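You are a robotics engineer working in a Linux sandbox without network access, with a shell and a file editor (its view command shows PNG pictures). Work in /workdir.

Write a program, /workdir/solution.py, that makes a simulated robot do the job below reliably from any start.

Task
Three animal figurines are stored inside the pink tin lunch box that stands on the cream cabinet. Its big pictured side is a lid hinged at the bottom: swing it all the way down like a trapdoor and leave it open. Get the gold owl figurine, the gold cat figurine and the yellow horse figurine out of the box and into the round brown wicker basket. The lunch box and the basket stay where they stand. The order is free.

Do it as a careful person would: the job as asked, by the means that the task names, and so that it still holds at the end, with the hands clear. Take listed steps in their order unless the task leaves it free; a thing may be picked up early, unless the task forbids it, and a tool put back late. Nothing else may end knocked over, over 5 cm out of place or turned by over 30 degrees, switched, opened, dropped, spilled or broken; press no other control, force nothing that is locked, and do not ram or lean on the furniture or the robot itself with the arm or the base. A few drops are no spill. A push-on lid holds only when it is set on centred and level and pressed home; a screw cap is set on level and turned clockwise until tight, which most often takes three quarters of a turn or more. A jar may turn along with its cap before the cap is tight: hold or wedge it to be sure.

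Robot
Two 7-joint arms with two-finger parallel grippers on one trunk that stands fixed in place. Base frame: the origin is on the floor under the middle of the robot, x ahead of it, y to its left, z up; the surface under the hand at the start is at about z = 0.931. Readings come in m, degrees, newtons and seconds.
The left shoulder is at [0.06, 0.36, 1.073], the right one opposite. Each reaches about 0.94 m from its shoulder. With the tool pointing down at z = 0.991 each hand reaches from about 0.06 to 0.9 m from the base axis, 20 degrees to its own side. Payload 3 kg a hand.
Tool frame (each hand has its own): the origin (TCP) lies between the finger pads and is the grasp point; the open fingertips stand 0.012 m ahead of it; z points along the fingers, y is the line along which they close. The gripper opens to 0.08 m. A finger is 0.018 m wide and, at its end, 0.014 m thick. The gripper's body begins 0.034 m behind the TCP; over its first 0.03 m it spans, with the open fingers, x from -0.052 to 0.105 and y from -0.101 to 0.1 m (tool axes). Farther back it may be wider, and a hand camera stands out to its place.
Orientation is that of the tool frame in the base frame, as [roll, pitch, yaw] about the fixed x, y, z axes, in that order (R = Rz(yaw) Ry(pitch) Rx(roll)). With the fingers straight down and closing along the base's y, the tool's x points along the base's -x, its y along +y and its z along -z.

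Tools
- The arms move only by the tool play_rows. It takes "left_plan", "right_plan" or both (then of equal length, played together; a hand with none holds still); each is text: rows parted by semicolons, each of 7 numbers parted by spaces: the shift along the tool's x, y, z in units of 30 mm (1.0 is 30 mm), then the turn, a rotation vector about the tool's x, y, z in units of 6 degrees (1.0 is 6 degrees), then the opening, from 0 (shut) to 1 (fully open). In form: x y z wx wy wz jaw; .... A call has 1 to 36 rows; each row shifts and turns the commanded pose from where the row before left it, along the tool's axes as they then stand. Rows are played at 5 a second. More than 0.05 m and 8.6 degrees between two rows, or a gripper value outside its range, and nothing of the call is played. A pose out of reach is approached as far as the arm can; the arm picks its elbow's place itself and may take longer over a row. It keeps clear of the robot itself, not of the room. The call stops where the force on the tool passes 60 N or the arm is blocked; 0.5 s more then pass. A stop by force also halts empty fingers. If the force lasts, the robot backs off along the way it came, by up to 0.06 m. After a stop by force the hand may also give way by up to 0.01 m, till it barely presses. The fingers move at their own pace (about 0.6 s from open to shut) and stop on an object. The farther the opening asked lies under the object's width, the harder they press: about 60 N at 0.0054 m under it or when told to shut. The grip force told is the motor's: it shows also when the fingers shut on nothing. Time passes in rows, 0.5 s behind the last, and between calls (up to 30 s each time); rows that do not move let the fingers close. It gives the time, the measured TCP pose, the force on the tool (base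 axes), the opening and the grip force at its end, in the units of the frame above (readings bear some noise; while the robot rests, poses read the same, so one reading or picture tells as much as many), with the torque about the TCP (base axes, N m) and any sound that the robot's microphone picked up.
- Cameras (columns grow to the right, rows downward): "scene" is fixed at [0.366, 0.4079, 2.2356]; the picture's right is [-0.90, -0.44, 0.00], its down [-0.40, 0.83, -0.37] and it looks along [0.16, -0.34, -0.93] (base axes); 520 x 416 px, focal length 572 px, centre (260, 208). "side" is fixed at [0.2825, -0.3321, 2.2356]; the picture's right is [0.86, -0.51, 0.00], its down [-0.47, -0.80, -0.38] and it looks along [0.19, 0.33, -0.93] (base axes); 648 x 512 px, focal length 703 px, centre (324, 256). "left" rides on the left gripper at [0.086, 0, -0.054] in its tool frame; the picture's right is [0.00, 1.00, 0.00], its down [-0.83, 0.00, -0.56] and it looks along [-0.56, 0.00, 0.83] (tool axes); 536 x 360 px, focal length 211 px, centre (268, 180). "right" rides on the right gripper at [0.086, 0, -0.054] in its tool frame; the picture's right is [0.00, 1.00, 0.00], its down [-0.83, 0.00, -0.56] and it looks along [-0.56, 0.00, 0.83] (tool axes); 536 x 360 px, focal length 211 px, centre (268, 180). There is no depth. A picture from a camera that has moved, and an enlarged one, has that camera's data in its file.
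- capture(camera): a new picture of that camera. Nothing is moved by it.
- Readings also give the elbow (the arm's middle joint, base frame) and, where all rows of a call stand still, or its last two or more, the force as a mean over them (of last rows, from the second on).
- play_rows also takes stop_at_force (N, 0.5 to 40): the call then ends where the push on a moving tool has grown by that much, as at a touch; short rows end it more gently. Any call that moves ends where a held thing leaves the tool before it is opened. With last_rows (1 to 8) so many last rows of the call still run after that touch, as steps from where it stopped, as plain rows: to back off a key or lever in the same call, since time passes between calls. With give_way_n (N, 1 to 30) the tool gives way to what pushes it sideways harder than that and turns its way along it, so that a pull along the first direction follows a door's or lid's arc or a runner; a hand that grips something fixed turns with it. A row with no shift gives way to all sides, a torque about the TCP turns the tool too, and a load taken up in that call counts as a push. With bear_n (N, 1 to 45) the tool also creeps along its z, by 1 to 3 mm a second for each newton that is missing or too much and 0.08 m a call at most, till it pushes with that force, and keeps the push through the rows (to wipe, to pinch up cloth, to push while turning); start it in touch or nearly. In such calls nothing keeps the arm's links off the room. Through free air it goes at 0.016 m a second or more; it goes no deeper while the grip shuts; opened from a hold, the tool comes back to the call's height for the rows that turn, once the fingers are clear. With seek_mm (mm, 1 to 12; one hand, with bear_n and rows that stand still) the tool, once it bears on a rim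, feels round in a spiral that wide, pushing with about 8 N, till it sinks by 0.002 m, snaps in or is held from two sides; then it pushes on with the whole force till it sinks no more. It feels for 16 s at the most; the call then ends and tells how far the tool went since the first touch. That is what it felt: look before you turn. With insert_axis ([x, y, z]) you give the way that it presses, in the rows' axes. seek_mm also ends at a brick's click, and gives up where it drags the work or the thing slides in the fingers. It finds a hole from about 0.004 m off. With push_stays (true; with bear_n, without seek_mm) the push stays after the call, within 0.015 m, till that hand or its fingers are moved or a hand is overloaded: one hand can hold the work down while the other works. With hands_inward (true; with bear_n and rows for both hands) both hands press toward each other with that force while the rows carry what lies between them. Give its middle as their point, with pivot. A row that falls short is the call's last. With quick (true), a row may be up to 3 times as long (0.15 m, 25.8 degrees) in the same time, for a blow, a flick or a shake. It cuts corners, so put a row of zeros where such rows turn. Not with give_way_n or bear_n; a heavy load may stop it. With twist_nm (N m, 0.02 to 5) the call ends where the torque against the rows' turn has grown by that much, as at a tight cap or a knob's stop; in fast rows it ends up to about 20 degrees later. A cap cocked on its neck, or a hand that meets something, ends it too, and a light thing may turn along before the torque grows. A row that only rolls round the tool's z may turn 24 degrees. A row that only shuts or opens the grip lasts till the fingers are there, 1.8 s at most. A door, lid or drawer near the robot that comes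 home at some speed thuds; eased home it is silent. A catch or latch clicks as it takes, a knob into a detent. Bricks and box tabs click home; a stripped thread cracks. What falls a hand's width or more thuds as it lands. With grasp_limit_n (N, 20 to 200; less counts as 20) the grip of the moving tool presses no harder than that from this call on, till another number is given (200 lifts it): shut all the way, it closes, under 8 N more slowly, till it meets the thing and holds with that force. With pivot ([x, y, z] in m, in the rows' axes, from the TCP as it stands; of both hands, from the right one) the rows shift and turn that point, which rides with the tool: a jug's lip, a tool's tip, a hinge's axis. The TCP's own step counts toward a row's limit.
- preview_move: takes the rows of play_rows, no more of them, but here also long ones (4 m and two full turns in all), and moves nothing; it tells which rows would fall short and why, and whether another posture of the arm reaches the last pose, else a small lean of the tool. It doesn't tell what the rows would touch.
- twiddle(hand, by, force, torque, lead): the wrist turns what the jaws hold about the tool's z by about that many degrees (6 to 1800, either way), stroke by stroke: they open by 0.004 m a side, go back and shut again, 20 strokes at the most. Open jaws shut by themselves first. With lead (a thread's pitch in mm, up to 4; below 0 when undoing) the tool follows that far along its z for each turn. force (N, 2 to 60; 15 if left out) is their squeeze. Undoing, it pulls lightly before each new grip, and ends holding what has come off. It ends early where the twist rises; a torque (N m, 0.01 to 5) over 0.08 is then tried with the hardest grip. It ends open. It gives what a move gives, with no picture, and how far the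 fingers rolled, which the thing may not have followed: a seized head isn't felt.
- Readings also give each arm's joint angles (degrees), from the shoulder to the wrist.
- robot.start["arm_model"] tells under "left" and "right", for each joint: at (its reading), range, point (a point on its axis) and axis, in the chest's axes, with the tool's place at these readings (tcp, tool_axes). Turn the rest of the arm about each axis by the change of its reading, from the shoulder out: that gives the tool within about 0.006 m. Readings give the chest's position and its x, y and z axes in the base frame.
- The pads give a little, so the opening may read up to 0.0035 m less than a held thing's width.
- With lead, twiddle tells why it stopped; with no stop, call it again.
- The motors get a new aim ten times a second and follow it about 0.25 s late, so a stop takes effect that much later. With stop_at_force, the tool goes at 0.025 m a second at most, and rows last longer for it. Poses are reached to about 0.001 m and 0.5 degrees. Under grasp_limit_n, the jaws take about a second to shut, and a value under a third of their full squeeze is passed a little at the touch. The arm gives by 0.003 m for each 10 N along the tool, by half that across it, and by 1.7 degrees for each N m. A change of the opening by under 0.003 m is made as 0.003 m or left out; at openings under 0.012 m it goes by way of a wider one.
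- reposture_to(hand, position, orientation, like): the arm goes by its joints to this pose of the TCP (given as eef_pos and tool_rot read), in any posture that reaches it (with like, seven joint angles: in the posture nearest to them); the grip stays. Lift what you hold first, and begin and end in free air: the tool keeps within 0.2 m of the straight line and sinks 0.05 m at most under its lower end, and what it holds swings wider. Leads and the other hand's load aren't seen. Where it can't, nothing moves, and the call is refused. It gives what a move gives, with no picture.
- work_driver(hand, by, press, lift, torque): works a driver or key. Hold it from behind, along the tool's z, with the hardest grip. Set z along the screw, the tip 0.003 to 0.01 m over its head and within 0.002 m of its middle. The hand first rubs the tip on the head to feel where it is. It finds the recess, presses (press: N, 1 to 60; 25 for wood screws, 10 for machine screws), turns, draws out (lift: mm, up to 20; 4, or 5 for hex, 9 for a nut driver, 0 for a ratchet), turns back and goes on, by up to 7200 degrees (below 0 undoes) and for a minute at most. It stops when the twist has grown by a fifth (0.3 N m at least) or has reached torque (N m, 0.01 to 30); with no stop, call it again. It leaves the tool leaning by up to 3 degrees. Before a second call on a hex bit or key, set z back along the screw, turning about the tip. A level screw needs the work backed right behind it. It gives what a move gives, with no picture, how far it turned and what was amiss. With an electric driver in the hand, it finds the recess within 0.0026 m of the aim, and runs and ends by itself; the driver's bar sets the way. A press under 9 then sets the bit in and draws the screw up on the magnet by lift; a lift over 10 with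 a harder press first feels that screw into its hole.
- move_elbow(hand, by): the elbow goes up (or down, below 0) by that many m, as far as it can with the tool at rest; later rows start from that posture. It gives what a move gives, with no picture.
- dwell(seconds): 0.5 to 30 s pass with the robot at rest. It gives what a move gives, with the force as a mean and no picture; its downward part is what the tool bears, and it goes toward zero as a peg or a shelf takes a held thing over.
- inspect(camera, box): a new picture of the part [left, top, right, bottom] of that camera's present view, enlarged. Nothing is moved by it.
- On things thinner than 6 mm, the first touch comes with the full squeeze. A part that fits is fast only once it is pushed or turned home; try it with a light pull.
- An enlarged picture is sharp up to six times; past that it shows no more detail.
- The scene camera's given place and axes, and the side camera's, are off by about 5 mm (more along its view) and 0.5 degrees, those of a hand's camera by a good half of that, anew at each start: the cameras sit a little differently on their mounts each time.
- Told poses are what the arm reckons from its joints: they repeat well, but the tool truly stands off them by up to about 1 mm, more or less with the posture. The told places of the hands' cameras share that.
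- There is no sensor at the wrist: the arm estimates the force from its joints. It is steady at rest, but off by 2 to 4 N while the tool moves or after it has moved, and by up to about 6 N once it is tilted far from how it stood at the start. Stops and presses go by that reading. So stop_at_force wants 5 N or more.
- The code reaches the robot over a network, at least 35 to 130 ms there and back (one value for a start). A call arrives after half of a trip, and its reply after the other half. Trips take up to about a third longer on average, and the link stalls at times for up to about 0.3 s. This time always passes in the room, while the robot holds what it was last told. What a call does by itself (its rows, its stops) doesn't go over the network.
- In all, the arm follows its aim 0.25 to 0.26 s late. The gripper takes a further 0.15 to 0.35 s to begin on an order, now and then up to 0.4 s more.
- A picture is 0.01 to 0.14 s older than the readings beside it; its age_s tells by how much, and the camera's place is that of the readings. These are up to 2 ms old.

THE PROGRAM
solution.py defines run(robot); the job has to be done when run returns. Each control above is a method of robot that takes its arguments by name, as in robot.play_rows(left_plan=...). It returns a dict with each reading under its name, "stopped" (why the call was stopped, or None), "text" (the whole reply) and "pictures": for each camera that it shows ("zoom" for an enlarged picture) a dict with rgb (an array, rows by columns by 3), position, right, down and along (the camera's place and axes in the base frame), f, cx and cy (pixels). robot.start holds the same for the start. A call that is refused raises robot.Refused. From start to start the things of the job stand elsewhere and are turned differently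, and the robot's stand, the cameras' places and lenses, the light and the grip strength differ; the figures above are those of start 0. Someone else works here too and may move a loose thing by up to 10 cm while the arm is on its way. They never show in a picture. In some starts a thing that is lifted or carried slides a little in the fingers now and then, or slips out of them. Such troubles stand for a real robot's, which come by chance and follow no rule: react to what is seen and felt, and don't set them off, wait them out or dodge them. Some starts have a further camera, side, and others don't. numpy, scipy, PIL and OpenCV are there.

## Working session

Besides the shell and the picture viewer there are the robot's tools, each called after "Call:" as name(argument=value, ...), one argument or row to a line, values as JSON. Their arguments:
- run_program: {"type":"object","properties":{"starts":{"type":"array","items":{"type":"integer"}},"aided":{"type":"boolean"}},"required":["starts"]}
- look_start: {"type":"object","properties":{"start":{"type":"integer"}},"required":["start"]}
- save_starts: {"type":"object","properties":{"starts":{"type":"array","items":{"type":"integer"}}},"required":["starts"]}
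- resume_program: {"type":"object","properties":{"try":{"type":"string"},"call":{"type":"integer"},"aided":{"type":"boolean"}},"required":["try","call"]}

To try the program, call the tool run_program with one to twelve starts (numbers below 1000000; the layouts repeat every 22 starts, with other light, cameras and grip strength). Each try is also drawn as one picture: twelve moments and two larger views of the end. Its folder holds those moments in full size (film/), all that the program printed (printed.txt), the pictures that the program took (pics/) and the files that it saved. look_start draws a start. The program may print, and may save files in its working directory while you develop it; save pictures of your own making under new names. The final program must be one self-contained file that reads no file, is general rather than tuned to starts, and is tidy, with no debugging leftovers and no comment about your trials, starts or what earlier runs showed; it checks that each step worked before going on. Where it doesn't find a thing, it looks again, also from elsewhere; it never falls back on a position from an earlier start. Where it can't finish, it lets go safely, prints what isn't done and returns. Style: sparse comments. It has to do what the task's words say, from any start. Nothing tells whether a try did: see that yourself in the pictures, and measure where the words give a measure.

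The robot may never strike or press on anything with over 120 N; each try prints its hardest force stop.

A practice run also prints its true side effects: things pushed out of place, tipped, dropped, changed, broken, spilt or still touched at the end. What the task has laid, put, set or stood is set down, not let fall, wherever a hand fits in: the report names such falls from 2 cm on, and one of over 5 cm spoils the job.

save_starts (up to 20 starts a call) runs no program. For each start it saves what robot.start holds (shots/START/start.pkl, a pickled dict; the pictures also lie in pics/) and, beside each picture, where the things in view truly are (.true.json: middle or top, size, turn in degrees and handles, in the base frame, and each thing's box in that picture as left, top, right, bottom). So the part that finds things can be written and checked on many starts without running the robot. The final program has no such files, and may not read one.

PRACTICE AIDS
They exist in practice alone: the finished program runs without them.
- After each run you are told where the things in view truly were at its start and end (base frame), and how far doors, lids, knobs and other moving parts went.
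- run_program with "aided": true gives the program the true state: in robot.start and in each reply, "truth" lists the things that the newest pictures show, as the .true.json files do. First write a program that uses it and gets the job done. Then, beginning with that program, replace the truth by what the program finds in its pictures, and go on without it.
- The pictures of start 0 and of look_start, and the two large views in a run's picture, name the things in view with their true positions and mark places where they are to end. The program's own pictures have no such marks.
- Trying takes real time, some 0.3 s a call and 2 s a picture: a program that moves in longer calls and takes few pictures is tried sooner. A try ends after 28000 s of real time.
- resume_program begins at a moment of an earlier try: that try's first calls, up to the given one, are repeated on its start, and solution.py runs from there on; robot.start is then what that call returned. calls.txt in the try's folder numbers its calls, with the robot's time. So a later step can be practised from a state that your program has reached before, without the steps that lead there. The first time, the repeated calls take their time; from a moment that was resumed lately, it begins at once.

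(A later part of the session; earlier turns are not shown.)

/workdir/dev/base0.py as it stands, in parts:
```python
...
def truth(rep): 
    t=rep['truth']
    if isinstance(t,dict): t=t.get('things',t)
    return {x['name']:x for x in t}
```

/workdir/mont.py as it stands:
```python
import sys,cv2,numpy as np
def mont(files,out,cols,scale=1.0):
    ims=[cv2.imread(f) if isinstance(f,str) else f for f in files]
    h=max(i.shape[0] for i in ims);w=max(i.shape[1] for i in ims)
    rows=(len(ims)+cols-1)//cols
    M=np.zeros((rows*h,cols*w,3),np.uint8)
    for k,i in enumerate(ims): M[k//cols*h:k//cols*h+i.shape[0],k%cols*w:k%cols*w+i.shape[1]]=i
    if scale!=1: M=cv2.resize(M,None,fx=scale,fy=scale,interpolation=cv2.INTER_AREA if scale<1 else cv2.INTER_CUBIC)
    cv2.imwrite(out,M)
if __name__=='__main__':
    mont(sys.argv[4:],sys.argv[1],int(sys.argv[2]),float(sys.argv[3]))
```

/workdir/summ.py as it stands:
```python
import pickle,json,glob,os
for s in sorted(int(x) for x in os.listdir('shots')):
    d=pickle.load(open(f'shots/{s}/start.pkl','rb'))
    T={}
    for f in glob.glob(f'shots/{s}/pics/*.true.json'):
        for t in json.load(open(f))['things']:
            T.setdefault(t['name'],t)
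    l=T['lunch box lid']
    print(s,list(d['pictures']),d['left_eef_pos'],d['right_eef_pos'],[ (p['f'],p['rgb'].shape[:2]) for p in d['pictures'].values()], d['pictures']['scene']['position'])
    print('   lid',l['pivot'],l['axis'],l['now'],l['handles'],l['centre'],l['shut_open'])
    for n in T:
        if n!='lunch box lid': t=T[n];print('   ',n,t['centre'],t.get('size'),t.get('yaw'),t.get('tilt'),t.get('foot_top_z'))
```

Call:
run_program(
  starts=[0],
  aided=true,
)

```text
start 0: the program ran to its end; ended at 27 s after 31 calls; force stops 1, the hardest at 64 N; side effects: none; picture: runs/004_start0/film.png
truly, at the start (base frame, m): lunch box lid middle [0.722, 0.187, 1.021], turned to 7.0 degrees (shut 0.0, open 90.0); owl figurine middle [0.759, 0.251, 0.976], turned -92.0 degrees; wicker basket middle [0.591, -0.178, 0.978], turned 177.0 degrees; horse figurine middle [0.765, 0.186, 0.972], turned -92.0 degrees; cat figurine middle [0.756, 0.121, 0.979], turned -92.0 degrees; paperback book middle [0.538, 0.475, 1.064], turned -2.0 degrees; paperback book middle [0.544, 0.498, 1.064], turned -2.0 degrees; paperback book middle [0.543, 0.521, 1.064], turned -2.0 degrees; paperback book middle [0.538, 0.544, 1.064], turned -2.0 degrees; paperback book middle [0.542, 0.569, 1.064], turned -2.0 degrees; paperback book middle [0.541, 0.592, 1.064], turned -2.0 degrees
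truly, at the end (base frame, m): lunch box lid middle [0.648, 0.19, 0.938], turned to 88.2 degrees (shut 0.0, open 90.0); owl figurine middle [0.759, 0.251, 0.976], turned -92.0 degrees; wicker basket middle [0.591, -0.178, 0.978], turned 177.0 degrees; horse figurine middle [0.765, 0.186, 0.972], turned -92.0 degrees; cat figurine middle [0.757, 0.121, 0.979], turned -92.0 degrees; lunch box middle [0.778, 0.186, 1.034], turned -92.0 degrees
truly, parts that move: lunch box lid turns from 0 (shut) to 90 (open) degrees: 7 at the start, 7 to 88.2 on the way, 88.2 at the end
': 'lunch box', 'centre': [0.778, 0.186, 1.034], 'size': [0.213, 0.085, 0.205], 'yaw': -92.0, 'tilt': 0, 'foot_top_z': [0.931, 1.136]}
go err [-0.1 -0.6 -0.5] left 14.8 [0.57, 0.1913, 1.013] [-158.3, -0.3, -91.8] F [-0.4, 1.5, 0.6] w 0.0296 0.2 q [3.6, -4.9, 14.9, 140.7, -11.7, 23.6, 116.9] None
65 {'name': 'lunch box lid', 'centre': [0.648, 0.19, 0.938], 'handles': [[0.571, 0.192, 0.934]], 'moves': 'turns', 'axis': [-0.03, -1.0, 0.0], 'pivot': [0.733, 0.187, 0.936], 'now': 88.2, 'shut_open': [0.0, 90.0]} {'name': 'lunch box', 'centre': [0.778, 0.186, 1.034], 'size': [0.213, 0.085, 0.205], 'yaw': -92.0, 'tilt': 0, 'foot_top_z': [0.931, 1.136]}
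go err [0.2 0.9 0.2] left 16.8 [0.5564, 0.1932, 0.9728] [-155.6, 0.2, -91.7] F [-2.0, 0.9, -0.4] w 0.0296 0.0 q [-47.2, -5.5, 66.0, 146.3, -11.1, 12.9, 118.2] None
80 {'name': 'lunch box lid', 'centre': [0.648, 0.19, 0.938], 'handles': [[0.571, 0.192, 0.934]], 'moves': 'turns', 'axis': [-0.03, -1.0, 0.0], 'pivot': [0.733, 0.187, 0.936], 'now': 88.2, 'shut_open': [0.0, 90.0]} {'name': 'lunch box', 'centre': [0.778, 0.186, 1.034], 'size': [0.213, 0.085, 0.205], 'yaw': -92.0, 'tilt': 0, 'foot_top_z': [0.931, 1.136]}
go err [ 2.6  0.5 10.4] left 19.4 [0.5555, 0.1929, 0.9544] [-155.6, 0.1, -91.8] F [-2.5, 1.3, 1.9] w 0.0296 0.0 q [-72.7, -6.8, 92.2, 146.9, -6.4, 9.8, 115.2] stopped in row 7 (left hand): the force on the tool passed its limit at 64 N (the readings are from after the stop); the commanded pose is now the measured one
90 {'name': 'lunch box lid', 'centre': [0.648, 0.19, 0.938], 'handles': [[0.571, 0.192, 0.934]], 'moves': 'turns', 'axis': [-0.03, -1.0, 0.0], 'pivot': [0.733, 0.187, 0.936], 'now': 88.2, 'shut_open': [0.0, 90.0]} {'name': 'lunch box', 'centre': [0.778, 0.186, 1.034], 'size': [0.213, 0.085, 0.205], 'yaw': -92.0, 'tilt': 0, 'foot_top_z': [0.931, 1.136]}
go err [-2.   0.4  2.4] left 20.8 [0.5535, 0.1933, 1.0568] [-155.4, 0.0, -91.8] F [-1.2, -0.1, -0.1] w 0.08 0.1 q [-34.6, -20.9, 55.0, 142.5, 19.0, 27.3, 95.1] None
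go err [ 0.6  0.  -1.2] left 24.0 [0.5737, 0.1918, 1.0648] [-179.9, 20.0, 178.1] F [-1.6, 0.7, -0.7] w 0.08 0.1 q [-20.3, -11.2, 38.9, 135.9, 2.3, 33.7, 15.6] None
go err [-0.8 -1.   0.2] left 25.3 [0.6123, 0.1896, 1.0462] [179.9, 35.0, 178.4] F [-1.9, 1.0, -0.5] w 0.08 0.1 q [-32.0, -4.2, 47.4, 138.2, -27.0, 11.9, 39.6] None
go err [1.  1.4 0.1] left 26.9 [0.6316, 0.1114, 1.0461] [178.8, 38.4, -155.7] F [-1.7, 0.3, -0.9] w 0.08 0.1 q [-27.3, 13.4, 59.2, 119.0, -63.0, 48.7, 95.6] None
```

```bash
cd /workdir; R=runs/004_start0; grep -o -E "^go.*|^[0-9]+ |'now': [0-9.]+" $R/printed.txt | head -12 | cut -c1-220; python3 mont.py v/a.png 4 0.8 $(ls $R/pics/*.png | grep -v 000_ | head -8);  python3 mont.py v/b.png 3 1 $(ls $R/pics/*.png | grep -v 000_ | tail -n +10)
```

```text
go err [-0.3  0.3 -0.1] right 2.0 [0.3997, -0.2997, 1.3499] [179.9, 0.1, 179.9] F [0.8, -2.0, -1.9] w 0.08 0.0 q [14.0, -31.9, -2.4, 108.0, -1.2, 103.8, 11.7] None
go err [-0.6 -0.   0.1] left 5.9 [0.6889, 0.1883, 1.1953] [-169.8, -0.1, -91.6] F [-1.1, 0.3, -0.1] w 0.0296 0.0 q [3.2, 10.5, 14.1, 89.7, -5.5, 70.3, 106.8] None
go err [ 0.1  0.4 -0.7] left 7.3 [0.6981, 0.1884, 1.1251] [-170.2, 0.4, -91.7] F [-1.1, -0.7, -0.7] w 0.0296 0.1 q [3.6, 13.1, 13.5, 96.4, -6.7, 61.6, 107.4] None
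go err [-0.3  0.1  0.1] left 8.6 [0.7002, 0.1881, 1.106] [-169.9, 0.0, -91.7] F [0.0, -0.2, 0.7] w 0.0296 0.1 q [3.5, 13.8, 13.4, 98.3, -6.6, 58.6, 107.5] None
go err [-0.3 -0.5  0.2] left 10.8 [0.6507, 0.189, 1.0923] [-166.5, -0.2, -91.6] F [0.4, -0.1, 1.0] w 0.0296 0.0 q [3.5, 4.3, 13.6, 114.0, -5.8, 49.0, 108.7] None
25 
'now': 33.2
go err [0.2 0.6 0.6] left 12.8 [0.604, 0.1915, 1.0605] [-162.5, 0.0, -91.9] F [-0.6, 0.1, -0.2] w 0.0296 0.1 q [3.9, -3.0, 14.0, 129.0, -6.8, 37.2, 110.9] None
45 
'now': 88.2
go err [-0.1 -0.6 -0.5] left 14.8 [0.57, 0.1913, 1.013] [-158.3, -0.3, -91.8] F [-0.4, 1.5, 0.6] w 0.0296 0.2 q [3.6, -4.9, 14.9, 140.7, -11.7, 23.6, 116.9] None
65 
```

View /workdir/v/a.png

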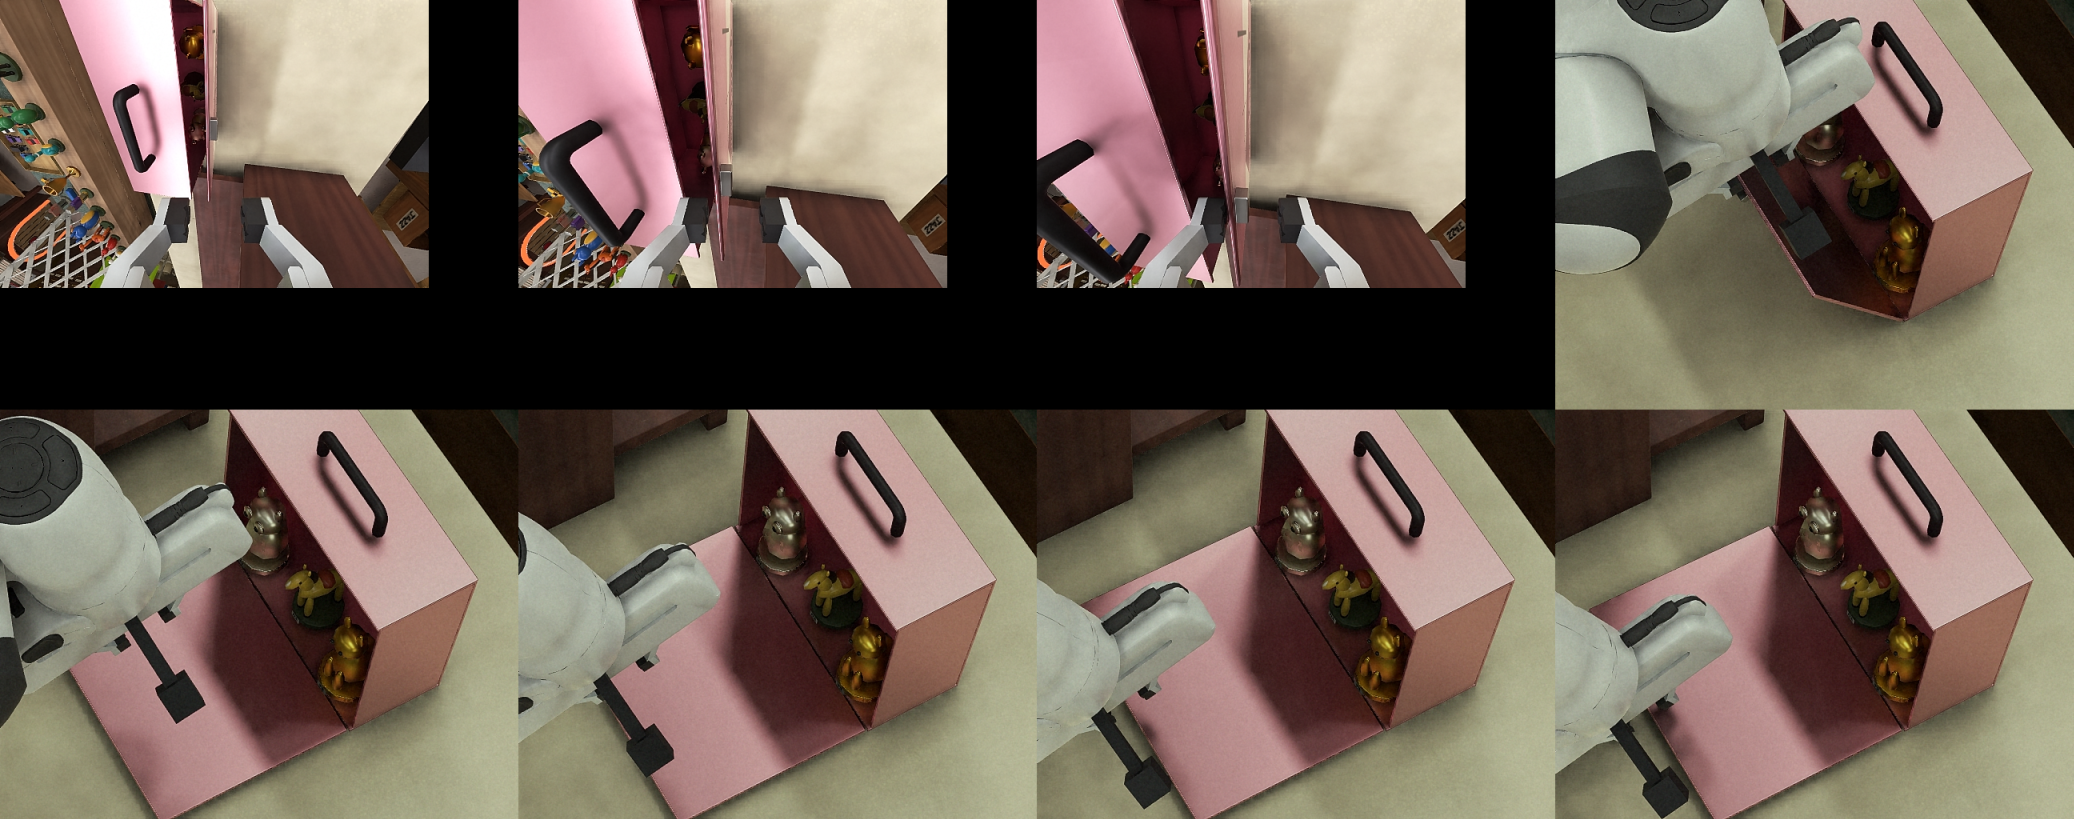

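View /workdir/v/b.png

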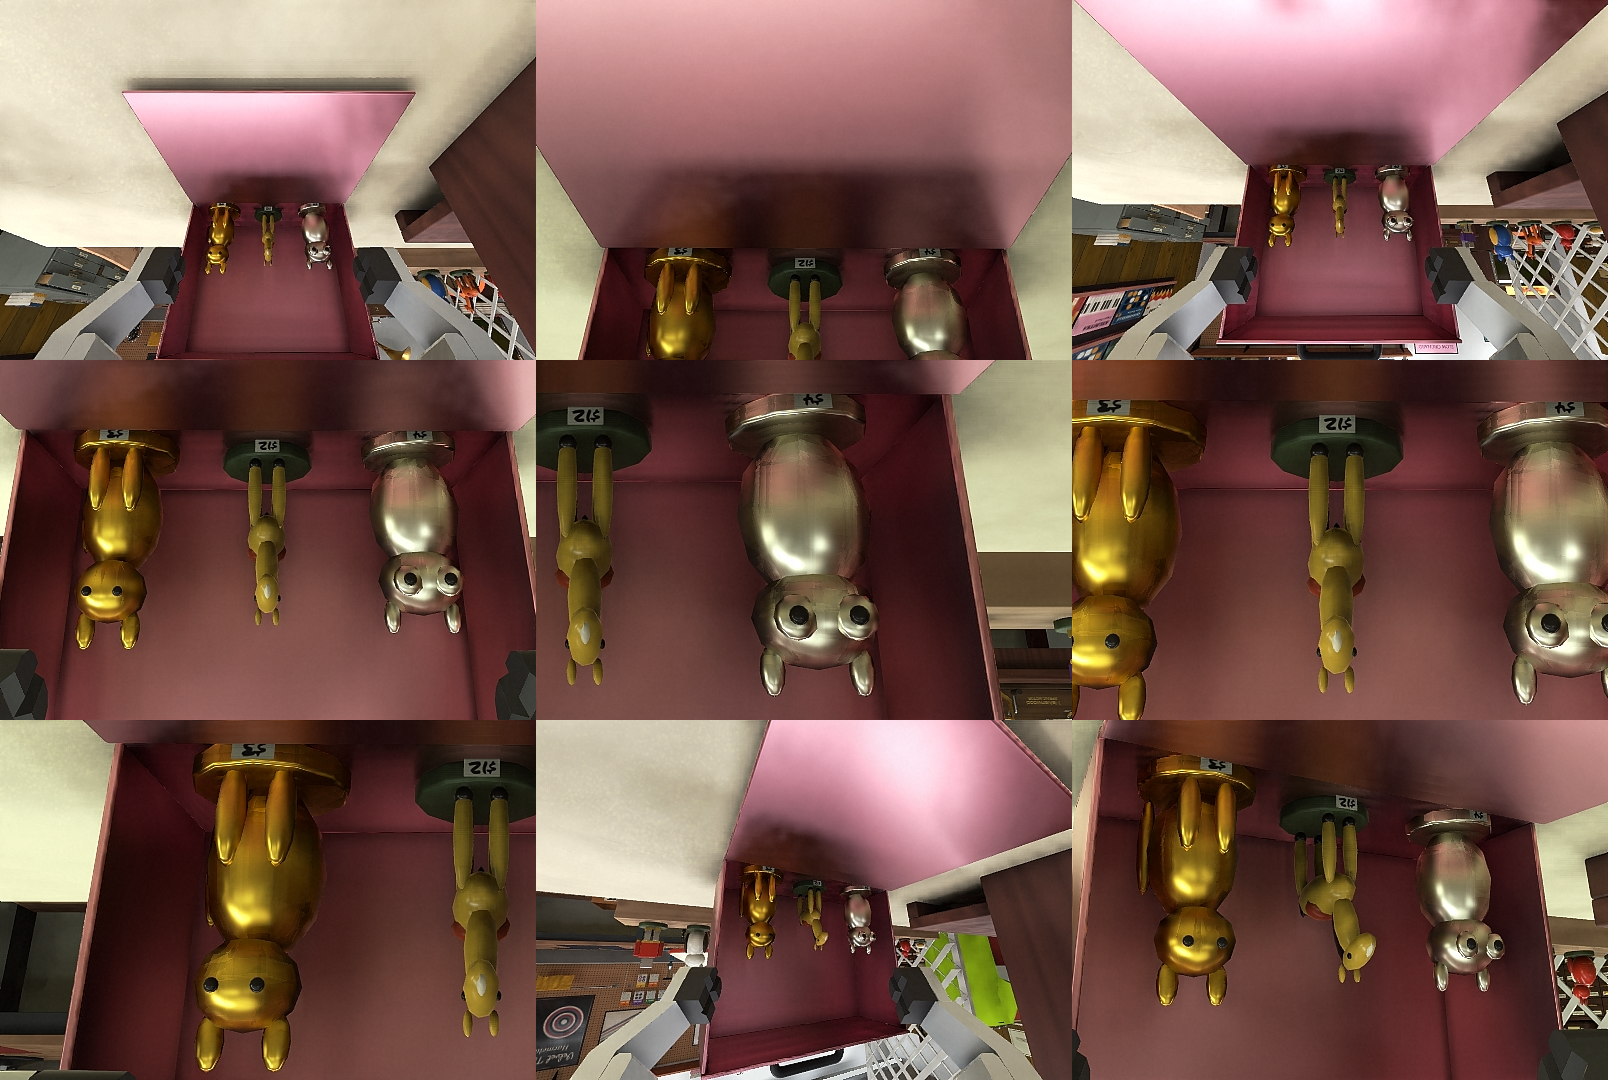

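```bash
cd /workdir
cat > dev/p1_geometry.py <<'E'
"""Open the lunch box and move its three figurines into the basket."""
from dataclasses import dataclass, field, replace
from itertools import product

import cv2
import numpy as np
from scipy import ndimage
from scipy.spatial.transform import Rotation

EX, EY, UP = np.eye(3)
HANDS = ("left", "right")
FULL_OPEN = 0.08
TIP = 0.012
FINGER = 0.014


class Trouble(Exception):
    """A step didn't work."""


# ---------------------------------------------------------------- geometry

def norm(v):
    return np.sqrt(np.einsum("...i,...i", v, v))


def unit(v):
    return v / norm(v)[..., None]


def heading(degrees):
    a = np.radians(degrees)
    return np.stack([np.cos(a), np.sin(a), np.zeros_like(a)], -1)


def turn(axis, degrees):
    return Rotation.from_rotvec(np.multiply.outer(degrees, axis), degrees=True).as_matrix()


def pose(place, axes=np.eye(3)):
    out = np.zeros(np.broadcast_shapes(np.shape(place)[:-1], axes.shape[:-2]) + (4, 4))
    out[..., :3, :3], out[..., :3, 3], out[..., 3, 3] = axes, place, 1
    return out


def aim(place, z, x):
    z = unit(z)
    x = unit(x - z * (x @ z))
    return pose(place, np.column_stack([x, np.cross(z, x), z]))


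def shifted(frame, by):
    return pose(frame[..., :3, 3] + by, frame[..., :3, :3])


def to_world(frame, points):
    return points @ np.swapaxes(frame[..., :3, :3], -1, -2) + frame[..., None, :3, 3]


def to_local(frame, points):
    return (points - frame[:3, 3]) @ frame[:3, :3]


def twist(a, b):
    """Rotation vector in degrees that leads from frame a to frame b, in a's axes."""
    return Rotation.from_matrix(a[:3, :3].T @ b[:3, :3]).as_rotvec(degrees=True)


def between(a, b, count):
    share = np.arange(1, count + 1) / count
    places = a[:3, 3] + np.outer(share, b[:3, 3] - a[:3, 3])
    return list(pose(places, a[:3, :3] @ turn(twist(a, b), share)))


def row_of_balls(a, b, radius, count):
    return np.column_stack([np.linspace(a, b, count), np.full(count, radius)])


def block_distance(points, low, high):
    over = np.maximum(np.asarray(low) - points, points - np.asarray(high))
    deepest = np.maximum(np.maximum(over[..., 0], over[..., 1]), over[..., 2])
    return np.where(deepest > 0, norm(np.maximum(over, 0)), deepest)


def balls_distance(points, balls):
    gap = np.full(points.shape[:-1], np.inf)
    for ball in balls:
        gap = np.minimum(gap, norm(points - ball[:3]) - ball[3])
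    return gap


E
cat > dev/p2_arm.py <<'E'
# ---------------------------------------------------------------- the robot's shape and kinematics

PALM = np.vstack(
    [row_of_balls((x, -0.092, -0.043), (x, 0.092, -0.043), 0.009, 19) for x in (-0.012, 0.012)]
    + [row_of_balls((0, -0.08, -0.058), (0, 0.08, -0.058), 0.024, 9),
       row_of_balls((0, -0.075, -0.085), (0, 0.075, -0.085), 0.031, 6),
       row_of_balls((0, -0.075, -0.125), (0, 0.075, -0.125), 0.03, 4),
       row_of_balls((0, 0, -0.115), (0, 0, -0.15), 0.047, 2),
       row_of_balls((0.04, 0, -0.092), (0.07, 0, -0.077), 0.011, 3),
       [(0.092, 0, -0.065, 0.022)]]
    + [row_of_balls((-0.043, y, -0.051), (-0.043, y, -0.078), 0.011, 3) for y in (-0.009, 0.009)])
HAND_OUTLINE = np.vstack([
    row_of_balls((0, -0.08, -0.06), (0, 0.08, -0.06), 0.033, 6),
    row_of_balls((0, -0.07, -0.115), (0, 0.07, -0.115), 0.04, 2),
    row_of_balls((0, -0.045, -0.006), (0, 0.045, -0.006), 0.021, 4),
    [(0, 0, -0.125, 0.052), (0.092, 0, -0.065, 0.024), (-0.035, 0, -0.064, 0.03)]])


def finger_balls(opening):
    one = np.vstack(
        [row_of_balls((x, 0.007, 0.005), (x, 0.007, -0.005), 0.007, 3) for x in (-0.003, 0.003)]
        + [row_of_balls((x, 0.012, -0.013), (x, 0.021, -0.031), 0.006, 4) for x in (-0.004, 0.004)]
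        + [row_of_balls((x, 0.003, 0.009), (x, 0.011, 0.009), 0.003, 2) for x in (-0.006, 0.006)])
    one[:, 1] += opening / 2
    return np.vstack([one, one * (1, -1, 1, 1)])


class Arm:
    """Kinematics of one arm, for many postures (rows of joint angles in degrees) at once."""

    def __init__(self, hand, start):
        model = start["arm_model"][hand]
        chest = pose(start["chest position"], np.array(start["chest axes"]).T)
        self.zero = np.array(model["at"])
        self.low, self.high = np.array(model["range"]).T
        self.points = to_world(chest, np.array(model["point"]))
        self.axes = unit(np.array(model["axis"]) @ chest[:3, :3].T)
        x, _, z = np.array(model["tool_axes"])
        self.tool = chest @ aim(model["tcp"], z, x)
        self.shoulder = self.points[0]
        self.side = np.sign(self.shoulder[1])
        self.links = self.link_balls()
        self.radii = np.concatenate([balls[:, 3] for _, balls in self.links])

    def link_balls(self):
        shoulder, _, upper, elbow, wrist, _, _ = self.points
        along = self.axes[4] * np.sign(self.axes[4] @ (wrist - elbow))
        bulge = -self.side * self.axes[5]
        tcp, z = self.tool[:3, 3], self.tool[:3, 2]
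        hand = np.column_stack([to_world(self.tool, HAND_OUTLINE[:, :3]), HAND_OUTLINE[:, 3]])
        return [
            (2, row_of_balls(shoulder, upper, 0.07, 4)),
            (3, row_of_balls(elbow - 0.055 * self.axes[3], elbow + 0.055 * self.axes[3], 0.065, 2)),
            (4, row_of_balls(wrist - 0.33 * along, wrist - 0.21 * along, 0.06, 3)),
            (4, row_of_balls(wrist - 0.17 * along + 0.04 * bulge, wrist - 0.07 * along + 0.08 * bulge, 0.047, 3)),
            (4, row_of_balls(wrist, wrist + 0.08 * bulge, 0.055, 3)),
            (5, row_of_balls(tcp - 0.17 * z, tcp - 0.25 * z, 0.049, 3)),
            (6, hand)]

    def chain(self, q):
        frames, frame = [], np.eye(4)
        for axis, point, angle in zip(self.axes, self.points, np.radians(q - self.zero).T):
            cross = np.cross(np.eye(3), axis)
            rotation = (np.eye(3) + np.multiply.outer(np.sin(angle), cross)
                        + np.multiply.outer(1 - np.cos(angle), cross @ cross))
            frame = frame @ pose(point - rotation @ point, rotation)
            frames.append(frame)
        return frames

    def tool_at(self, q):
        return self.chain(q)[-1] @ self.tool

    def centres(self, q):
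        frames = self.chain(q)
        return np.concatenate([to_world(frames[i], balls[:, :3]) for i, balls in self.links], -2)

    def solve(self, q, goals, rounds):
        """Damped least squares from the postures q; also tells which of them arrived."""
        for _ in range(rounds):
            frames = self.chain(q)
            tool = frames[-1] @ self.tool
            spin = Rotation.from_matrix(goals[:, :3, :3] @ np.swapaxes(tool[:, :3, :3], 1, 2)).as_rotvec()
            error = np.hstack([goals[:, :3, 3] - tool[:, :3, 3], 0.3 * spin])
            jacobian = np.empty((len(q), 7, 6))
            for i, frame in enumerate(frames):
                axis = frame[:, :3, :3] @ self.axes[i]
                lever = tool[:, :3, 3] - frame[:, :3, :3] @ self.points[i] - frame[:, :3, 3]
                jacobian[:, i] = np.hstack([np.cross(axis, lever), 0.3 * axis])
            damping = (1e-5 + 0.1 * norm(error) ** 2)[:, None, None] * np.eye(6)
            weights = np.linalg.solve(np.swapaxes(jacobian, 1, 2) @ jacobian + damping, error[..., None])
            q = np.clip(q + np.degrees(jacobian @ weights)[..., 0], self.low + 4, self.high - 4)
        return q, norm(error) < 0.001

    def strain(self, q):
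        """Grows near joint limits, at full stretch and with a low elbow."""
        margin = np.minimum(q - self.low, self.high - q)
        elbow = to_world(self.chain(q)[2], self.points[3:4])[:, 0, 2] - self.shoulder[2]
        return ((np.maximum(1 - margin / 25, 0) ** 2).sum(1) + 2 * np.maximum((55 - q[:, 3]) / 25, 0) ** 2
                + 4 * np.maximum(0.18 - elbow, 0))


E
python3 - <<'E'
import numpy as np,json,cv2
R='/workdir/runs/004_start0/pics/'
import glob
for f in sorted(glob.glob(R+'*.json'))[-9:]: print(f[-13:],open(f).read())
E
```

```text
024_left.json {"position": [0.4735, 0.1948, 1.0864], "right": [0.0327, 0.9994, -0.0043], "down": [0.5855, -0.0157, 0.8105], "along": [0.81, -0.0291, -0.5858], "f": 211.0, "cx": 268.0, "cy": 180.0, "age_s": 0.049}
025_zoom.json {"position": [0.4734, 0.1946, 1.0864], "right": [0.0323, 0.9995, -0.0044], "down": [0.5855, -0.0153, 0.8105], "along": [0.8101, -0.0288, -0.5857], "f": 562.6, "cx": 268.0, "cy": 186.7, "age_s": 0.033}
028_left.json {"position": [0.5099, 0.1923, 1.0411], "right": [0.0257, 0.9996, -0.0013], "down": [0.3556, -0.0079, 0.9346], "along": [0.9343, -0.0245, -0.3557], "f": 211.0, "cx": 268.0, "cy": 180.0, "age_s": 0.028}
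029_zoom.json {"position": [0.51, 0.1926, 1.041], "right": [0.0255, 0.9997, -0.0016], "down": [0.3558, -0.0075, 0.9346], "along": [0.9342, -0.0244, -0.3558], "f": 565.4, "cx": 268.0, "cy": 110.3, "age_s": 0.035}
030_zoom.json {"position": [0.5103, 0.193, 1.0409], "right": [0.0254, 0.9997, -0.0018], "down": [0.3557, -0.0073, 0.9346], "along": [0.9342, -0.0244, -0.3557], "f": 843.8, "cx": 52.0, "cy": 92.0, "age_s": 0.018}
031_zoom.json {"position": [0.5103, 0.193, 1.0409], "right": [0.0256, 0.9997, -0.002], "down": [0.3557, -0.0072, 0.9346], "along": [0.9342, -0.0246, -0.3557], "f": 843.8, "cx": 268.0, "cy": 100.0, "age_s": 0.035}
032_zoom.json {"position": [0.5103, 0.1929, 1.041], "right": [0.0257, 0.9997, -0.0021], "down": [0.3556, -0.0072, 0.9346], "along": [0.9342, -0.0247, -0.3557], "f": 843.8, "cx": 484.0, "cy": 84.0, "age_s": 0.019}
034_left.json {"position": [0.539, 0.0679, 1.0347], "right": [-0.4241, 0.9054, 0.0148], "down": [0.2776, 0.1145, 0.9538], "along": [0.8619, 0.4087, -0.2999], "f": 211.0, "cx": 268.0, "cy": 180.0, "age_s": 0.048}
035_zoom.json {"position": [0.5388, 0.0675, 1.0349], "right": [-0.4241, 0.9055, 0.0146], "down": [0.2771, 0.1144, 0.954], "along": [0.8622, 0.4086, -0.2994], "f": 565.4, "cx": 238.5, "cy": 129.1, "age_s": 0.022}
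```

```bash
cd /workdir; cat > dev/p3_room.py <<'E'
# ---------------------------------------------------------------- the things of the job

@dataclass
class Grip:
    point: tuple
    width: float
    across: tuple = None  # closing direction; None for a round part
    cost: float = 0.0


@dataclass
class Shape:
    """A figurine at nominal size: a round foot and ellipsoids (middle, half axes, pitch); it faces +x."""
    foot_radius: float
    foot_height: float
    parts: list
    grips: list
    balls: np.ndarray = field(init=False)

    def __post_init__(self):
        half = self.foot_height / 2
        rim = heading(np.arange(0, 360, 30.0)) * (self.foot_radius - half) + half * UP
        balls = [np.column_stack([rim, np.full(len(rim), half)])]
        for middle, size, pitch in self.parts:
            longest, radius = np.argmax(size), np.sort(size)[1]
            reach = turn(EY, pitch)[:, longest] * (size[longest] - radius) * 0.8
            count = 1 if size[longest] < 1.2 * radius else 2 if size[longest] < 2.5 * radius else 3
            balls.append(row_of_balls(middle - reach * (count > 1), middle + reach, radius, count))
        self.balls = np.vstack(balls)


def parts(*rows):
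    """Ellipsoids given in mm; those off the middle plane come as a pair."""
    return [(np.array([x, side, z]) / 1000, np.array(size) / 1000, pitch)
            for (x, y, z), size, pitch in rows for side in sorted({y, -y})]


SHAPES = {
    "horse": Shape(0.0215, 0.006,
                   parts(((0, 0, 41), (20, 8, 9), 0), ((20, 0, 54), (6, 4.5, 14), 30),
                         ((30, 0, 64), (12, 4.5, 5.5), 20), ((23, 3, 72), (1.5, 1.5, 4.5), 0),
                         ((12, 4.5, 22), (2.7, 2.7, 17), 0), ((-12, 4.5, 22), (2.7, 2.7, 17), 0),
                         ((-20, 0, 32), (2, 2, 11), 0)),
                   [Grip((0.023, 0, 0.060), 0.010, (0, 1, 0)), Grip((0.005, 0, 0.042), 0.016, (0, 1, 0))]),
    "cat": Shape(0.0235, 0.008,
                 parts(((-2, 0, 32), (17, 15.5, 25), 0), ((3, 0, 67), (12, 13, 12.5), 0),
                       ((2, 8, 83), (3, 3.5, 8), 0), ((13, 6, 21), (4, 4, 14), 0)),
                 [Grip((0.003, 0, 0.067), 0.026), Grip((-0.002, 0, 0.033), 0.032)]),
    "owl": Shape(0.021, 0.008,
                 parts(((0, 0, 31), (15, 16.5, 24), 0), ((0, 0, 62), (13.5, 15.5, 12.5), 0),
                       ((0, 11, 77), (3, 3, 7), 0), ((12, 7, 63), (3, 5.5, 5.5), 0)),
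                 [Grip((0, 0, 0.062), 0.031), Grip((0, 0, 0.032), 0.033)]),
}


@dataclass
class Figure:
    name: str
    frame: np.ndarray
    scale: float = 1.0

    @property
    def shape(self):
        return SHAPES[self.name]

    @property
    def middle(self):
        return self.frame[:3, 3] + 0.036 * self.scale * self.frame[:3, 2]

    @property
    def upright(self):
        return self.frame[2, 2] > 0.95

    def balls(self):
        balls = self.shape.balls * self.scale
        return np.column_stack([to_world(self.frame, balls[:, :3]), balls[:, 3]])


@dataclass
class Box:
    """Its frame lies in the middle of the hinge, x into the box, z up. Sizes are nominal, times scale."""
    frame: np.ndarray
    scale: float
    angle: float
    HALF, FRONT, BACK, TOP, LID, WALL, HINGE = 0.1065, 0.0023, 0.0873, 0.1715, 0.1715, 0.003, 0.005

    def up_lid(self, angle):
        return self.frame[:3, :3] @ turn(EY, -angle) @ UP

    def lid_frame(self):
        return self.frame @ pose(np.zeros(3), turn(EY, -self.angle))

    def distance(self, points):
        local = to_local(self.frame, points) / self.scale
        low, high = np.array([(self.FRONT, -self.HALF, -self.HINGE), (self.BACK, self.HALF, self.TOP)])
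        hollow = block_distance(local, low + (-1, self.WALL, self.WALL), high - self.WALL)
        walls = np.maximum(block_distance(local, low, high), -hollow)
        walls = np.where(hollow < 0, np.hypot(hollow, np.maximum(self.FRONT - local[..., 0], 0)), walls)
        handle = block_distance(local, (0.04, -0.048, self.TOP), (0.05, 0.048, self.TOP + 0.029))
        return np.minimum(walls, handle) * self.scale

    def lid_distance(self, points):
        local = to_local(self.lid_frame(), points) / self.scale
        return block_distance(local, (-0.002, -self.HALF, 0), (0.002, self.HALF, self.LID)) * self.scale


@dataclass
class Basket:
    foot: np.ndarray
    radius: float
    height: float
    TAPER, FLOOR, WALL = 0.8, 0.007, 0.004

    def distance(self, points):
        local = points - self.foot
        flat = np.stack([norm(local[..., :2]), local[..., 2]], -1)
        half = self.WALL / 2
        base = np.array([self.TAPER * self.radius - half, 0])
        wall = np.array([self.radius - half, self.height - half]) - base
        share = np.clip((flat - base) @ wall / (wall @ wall), 0, 1)
        return norm(flat - base - share[..., None] * wall) - half


@dataclass
class Room:
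    """What the arms have to keep clear of. The shelf fills x > 0, y > 0 of its frame."""
    table: float
    box: Box = None
    basket: Basket = None
    shelf: np.ndarray = None
    figures: dict = field(default_factory=dict)
    with_lid: bool = True

    def without(self, name):
        return replace(self, figures={key: figure for key, figure in self.figures.items() if key != name})

    def shelf_distance(self, points):
        if self.shelf is None:
            return np.full(points.shape[:-1], np.inf)
        return block_distance(to_local(self.shelf, points), (0, 0, -3), (3, 3, 3))

    def distance(self, points, floors=True):
        flat = points.reshape(-1, 3)
        gap = self.shelf_distance(flat)
        if floors:
            gap = np.minimum(gap, flat[:, 2] - self.table)
        things = [(f.middle, 0.15, lambda p, balls=f.balls(): balls_distance(p, balls)) for f in self.figures.values()]
        if self.box:
            things.append((self.box.frame[:3, 3], 0.36, self.box.distance))
            if self.with_lid and floors:
                things.append((self.box.frame[:3, 3], 0.34, self.box.lid_distance))
        if self.basket:
            things.append((self.basket.foot, 0.26, self.basket.distance))
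        for middle, reach, distance in things:
            near = norm(flat - middle) < reach
            gap[near] = np.minimum(gap[near], distance(flat[near]))
        return gap.reshape(points.shape[:-1])

    def clearance(self, tools, balls, floors=True):
        return (self.distance(to_world(tools, balls[:, :3]), floors) - balls[:, 3]).min(-1)


E
cat > dev/util.py <<'E'
import json,glob,pickle,sys,os
sys.path.insert(0,'/workdir')
import numpy as np,cv2
from mont import mont
np.set_printoptions(precision=4, suppress=True, linewidth=200)
for f in sorted(glob.glob('/workdir/dev/p[0-9]*.py')): exec(compile(open(f).read(),f,'exec'))
exec(open('/workdir/dev/aid_common.py').read())
def load_truth(s):
    T={};B=[]
    for k in (s%22,s%22+22):
        for f in glob.glob(f'/workdir/shots/{k}/pics/*.true.json'):
            for t in json.load(open(f))['things']:
                T[t['name']]=t
    return T
def load_start(s): return pickle.load(open(f'/workdir/shots/{s}/start.pkl','rb'))
def load_pic(f):
    f=f.replace('.png','').replace('.json','')
    c={k:np.array(v) if isinstance(v,list) else v for k,v in json.load(open(f+'.json')).items()}
    c['rgb']=cv2.imread(f+'.png')[...,::-1].copy(); return c
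def proj(c,P):
    d=np.asarray(P)-c['position']; z=d@c['along']
    return np.stack([c['cx']+c['f']*(d@c['right'])/z,c['cy']+c['f']*(d@c['down'])/z],-1)-0.5
SPH=unit(np.random.default_rng(0).normal(size=(400,3)))
def draw_fig(im,c,fig,k=1,col=(0,255,0)):
    sh=fig.shape
    ring=heading(np.arange(0,360,15.))*sh.foot_radius
    for P in [np.vstack([ring,ring+sh.foot_height*UP])]+[m+(SPH*s)@turn(EY,p).T for m,s,p in sh.parts]:
        u=(proj(c,to_world(fig.frame,P*fig.scale))+0.5)*k-0.5
        cv2.polylines(im,[cv2.convexHull((u*16).astype(np.int32))],True,col,1,cv2.LINE_AA,4)
E
cat > dev/aid_common.py <<'E'
SHELF_TRUE={0:(-.292,.178),1:(-.228,.25),2:(-.128,.25),3:(-.179,.249),4:(-.286,.31),5:(-.134,.251),6:(-.124,.25),7:(-.336,.25),8:(-.291,.185),9:(-.252,.25),10:(-.137,.249),11:(-.357,.248),12:(-.285,.286),13:(-.258,.249),14:(-.287,.221),15:(-.131,.25),16:(-.185,.251),17:(-.29,.312),18:(-.294,.177),19:(-.374,.251),20:(-.253,.249),21:(-.29,.30)}
PIV_TRUE=np.array([[0.733,0.187],[0.706,0.132],[0.592,0.171],[0.634,0.225],[0.778,0.037],[0.548,0.091],[0.603,0.111],[0.845,0.091],[0.716,0.277],[0.723,0.105],[0.585,0.215],[0.85,0.191],[0.773,0.083],[0.675,0.255],[0.778,0.08],[0.628,0.129],[0.663,0.125],[0.781,0.131],[0.699,0.279],[0.766,-0.334],[0.663,0.189],[0.723,0.061]])
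def true_fig(n,t):
    sc=t['size'][2]/{'owl':0.084,'cat':0.0905,'horse':0.0765}[n]
    R=turn(UP,t['yaw']-90.0)
    p=np.array(t['centre']); p[2]=t['foot_top_z'][0]
    if n=='horse': p-=R[:,0]*0.0105*sc
    return Figure(n,pose(p,R),sc)
def true_box(T):
    l=T['lunch box lid']; p=np.array(l['pivot']); ax=np.array(l['axis'])
    return Box(aim(p,UP,np.cross(UP,ax)),2*norm(np.array(l['centre'])-p)/0.1715,l['now'])
def true_room(T):
    box=true_box(T); b=T['wicker basket']; z=b['foot_top_z'][0]
    k=int(np.argmin(norm(PIV_TRUE-box.frame[:2,3])))
    return Room(z,box,Basket(np.array([*b['centre'][:2],z]),b['size'][0]/2,b['size'][2]),box.frame@pose(np.array([*SHELF_TRUE[k],0])),
                {n:true_fig(n,T[n+' figurine']) for n in SHAPES})
E
cat > dev/t1.py <<'E'
from util import *
room=true_room(load_truth(0)); ims=[]
for f in('029_zoom','035_zoom'):
    c=load_pic('/workdir/runs/004_start0/pics/'+f); im=cv2.resize(c['rgb'][...,::-1],None,fx=1.8,fy=1.8)
    for g in room.figures.values(): draw_fig(im,c,g,1.8)
    b=room.box
    P=np.array([(b.FRONT,-b.HALF,b.TOP),(b.FRONT,-b.HALF,0),(b.FRONT,b.HALF,0),(b.FRONT,b.HALF,b.TOP)])
    cv2.polylines(im,[(proj(c,to_world(b.frame,P))*1.8).astype(np.int32)],False,(255,255,0),1)
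    ims.append(im[::-1,::-1])
mont(ims,'/workdir/v/a.png',2)
E
cd dev; python3 t1.py
```

```text
(no output)
```

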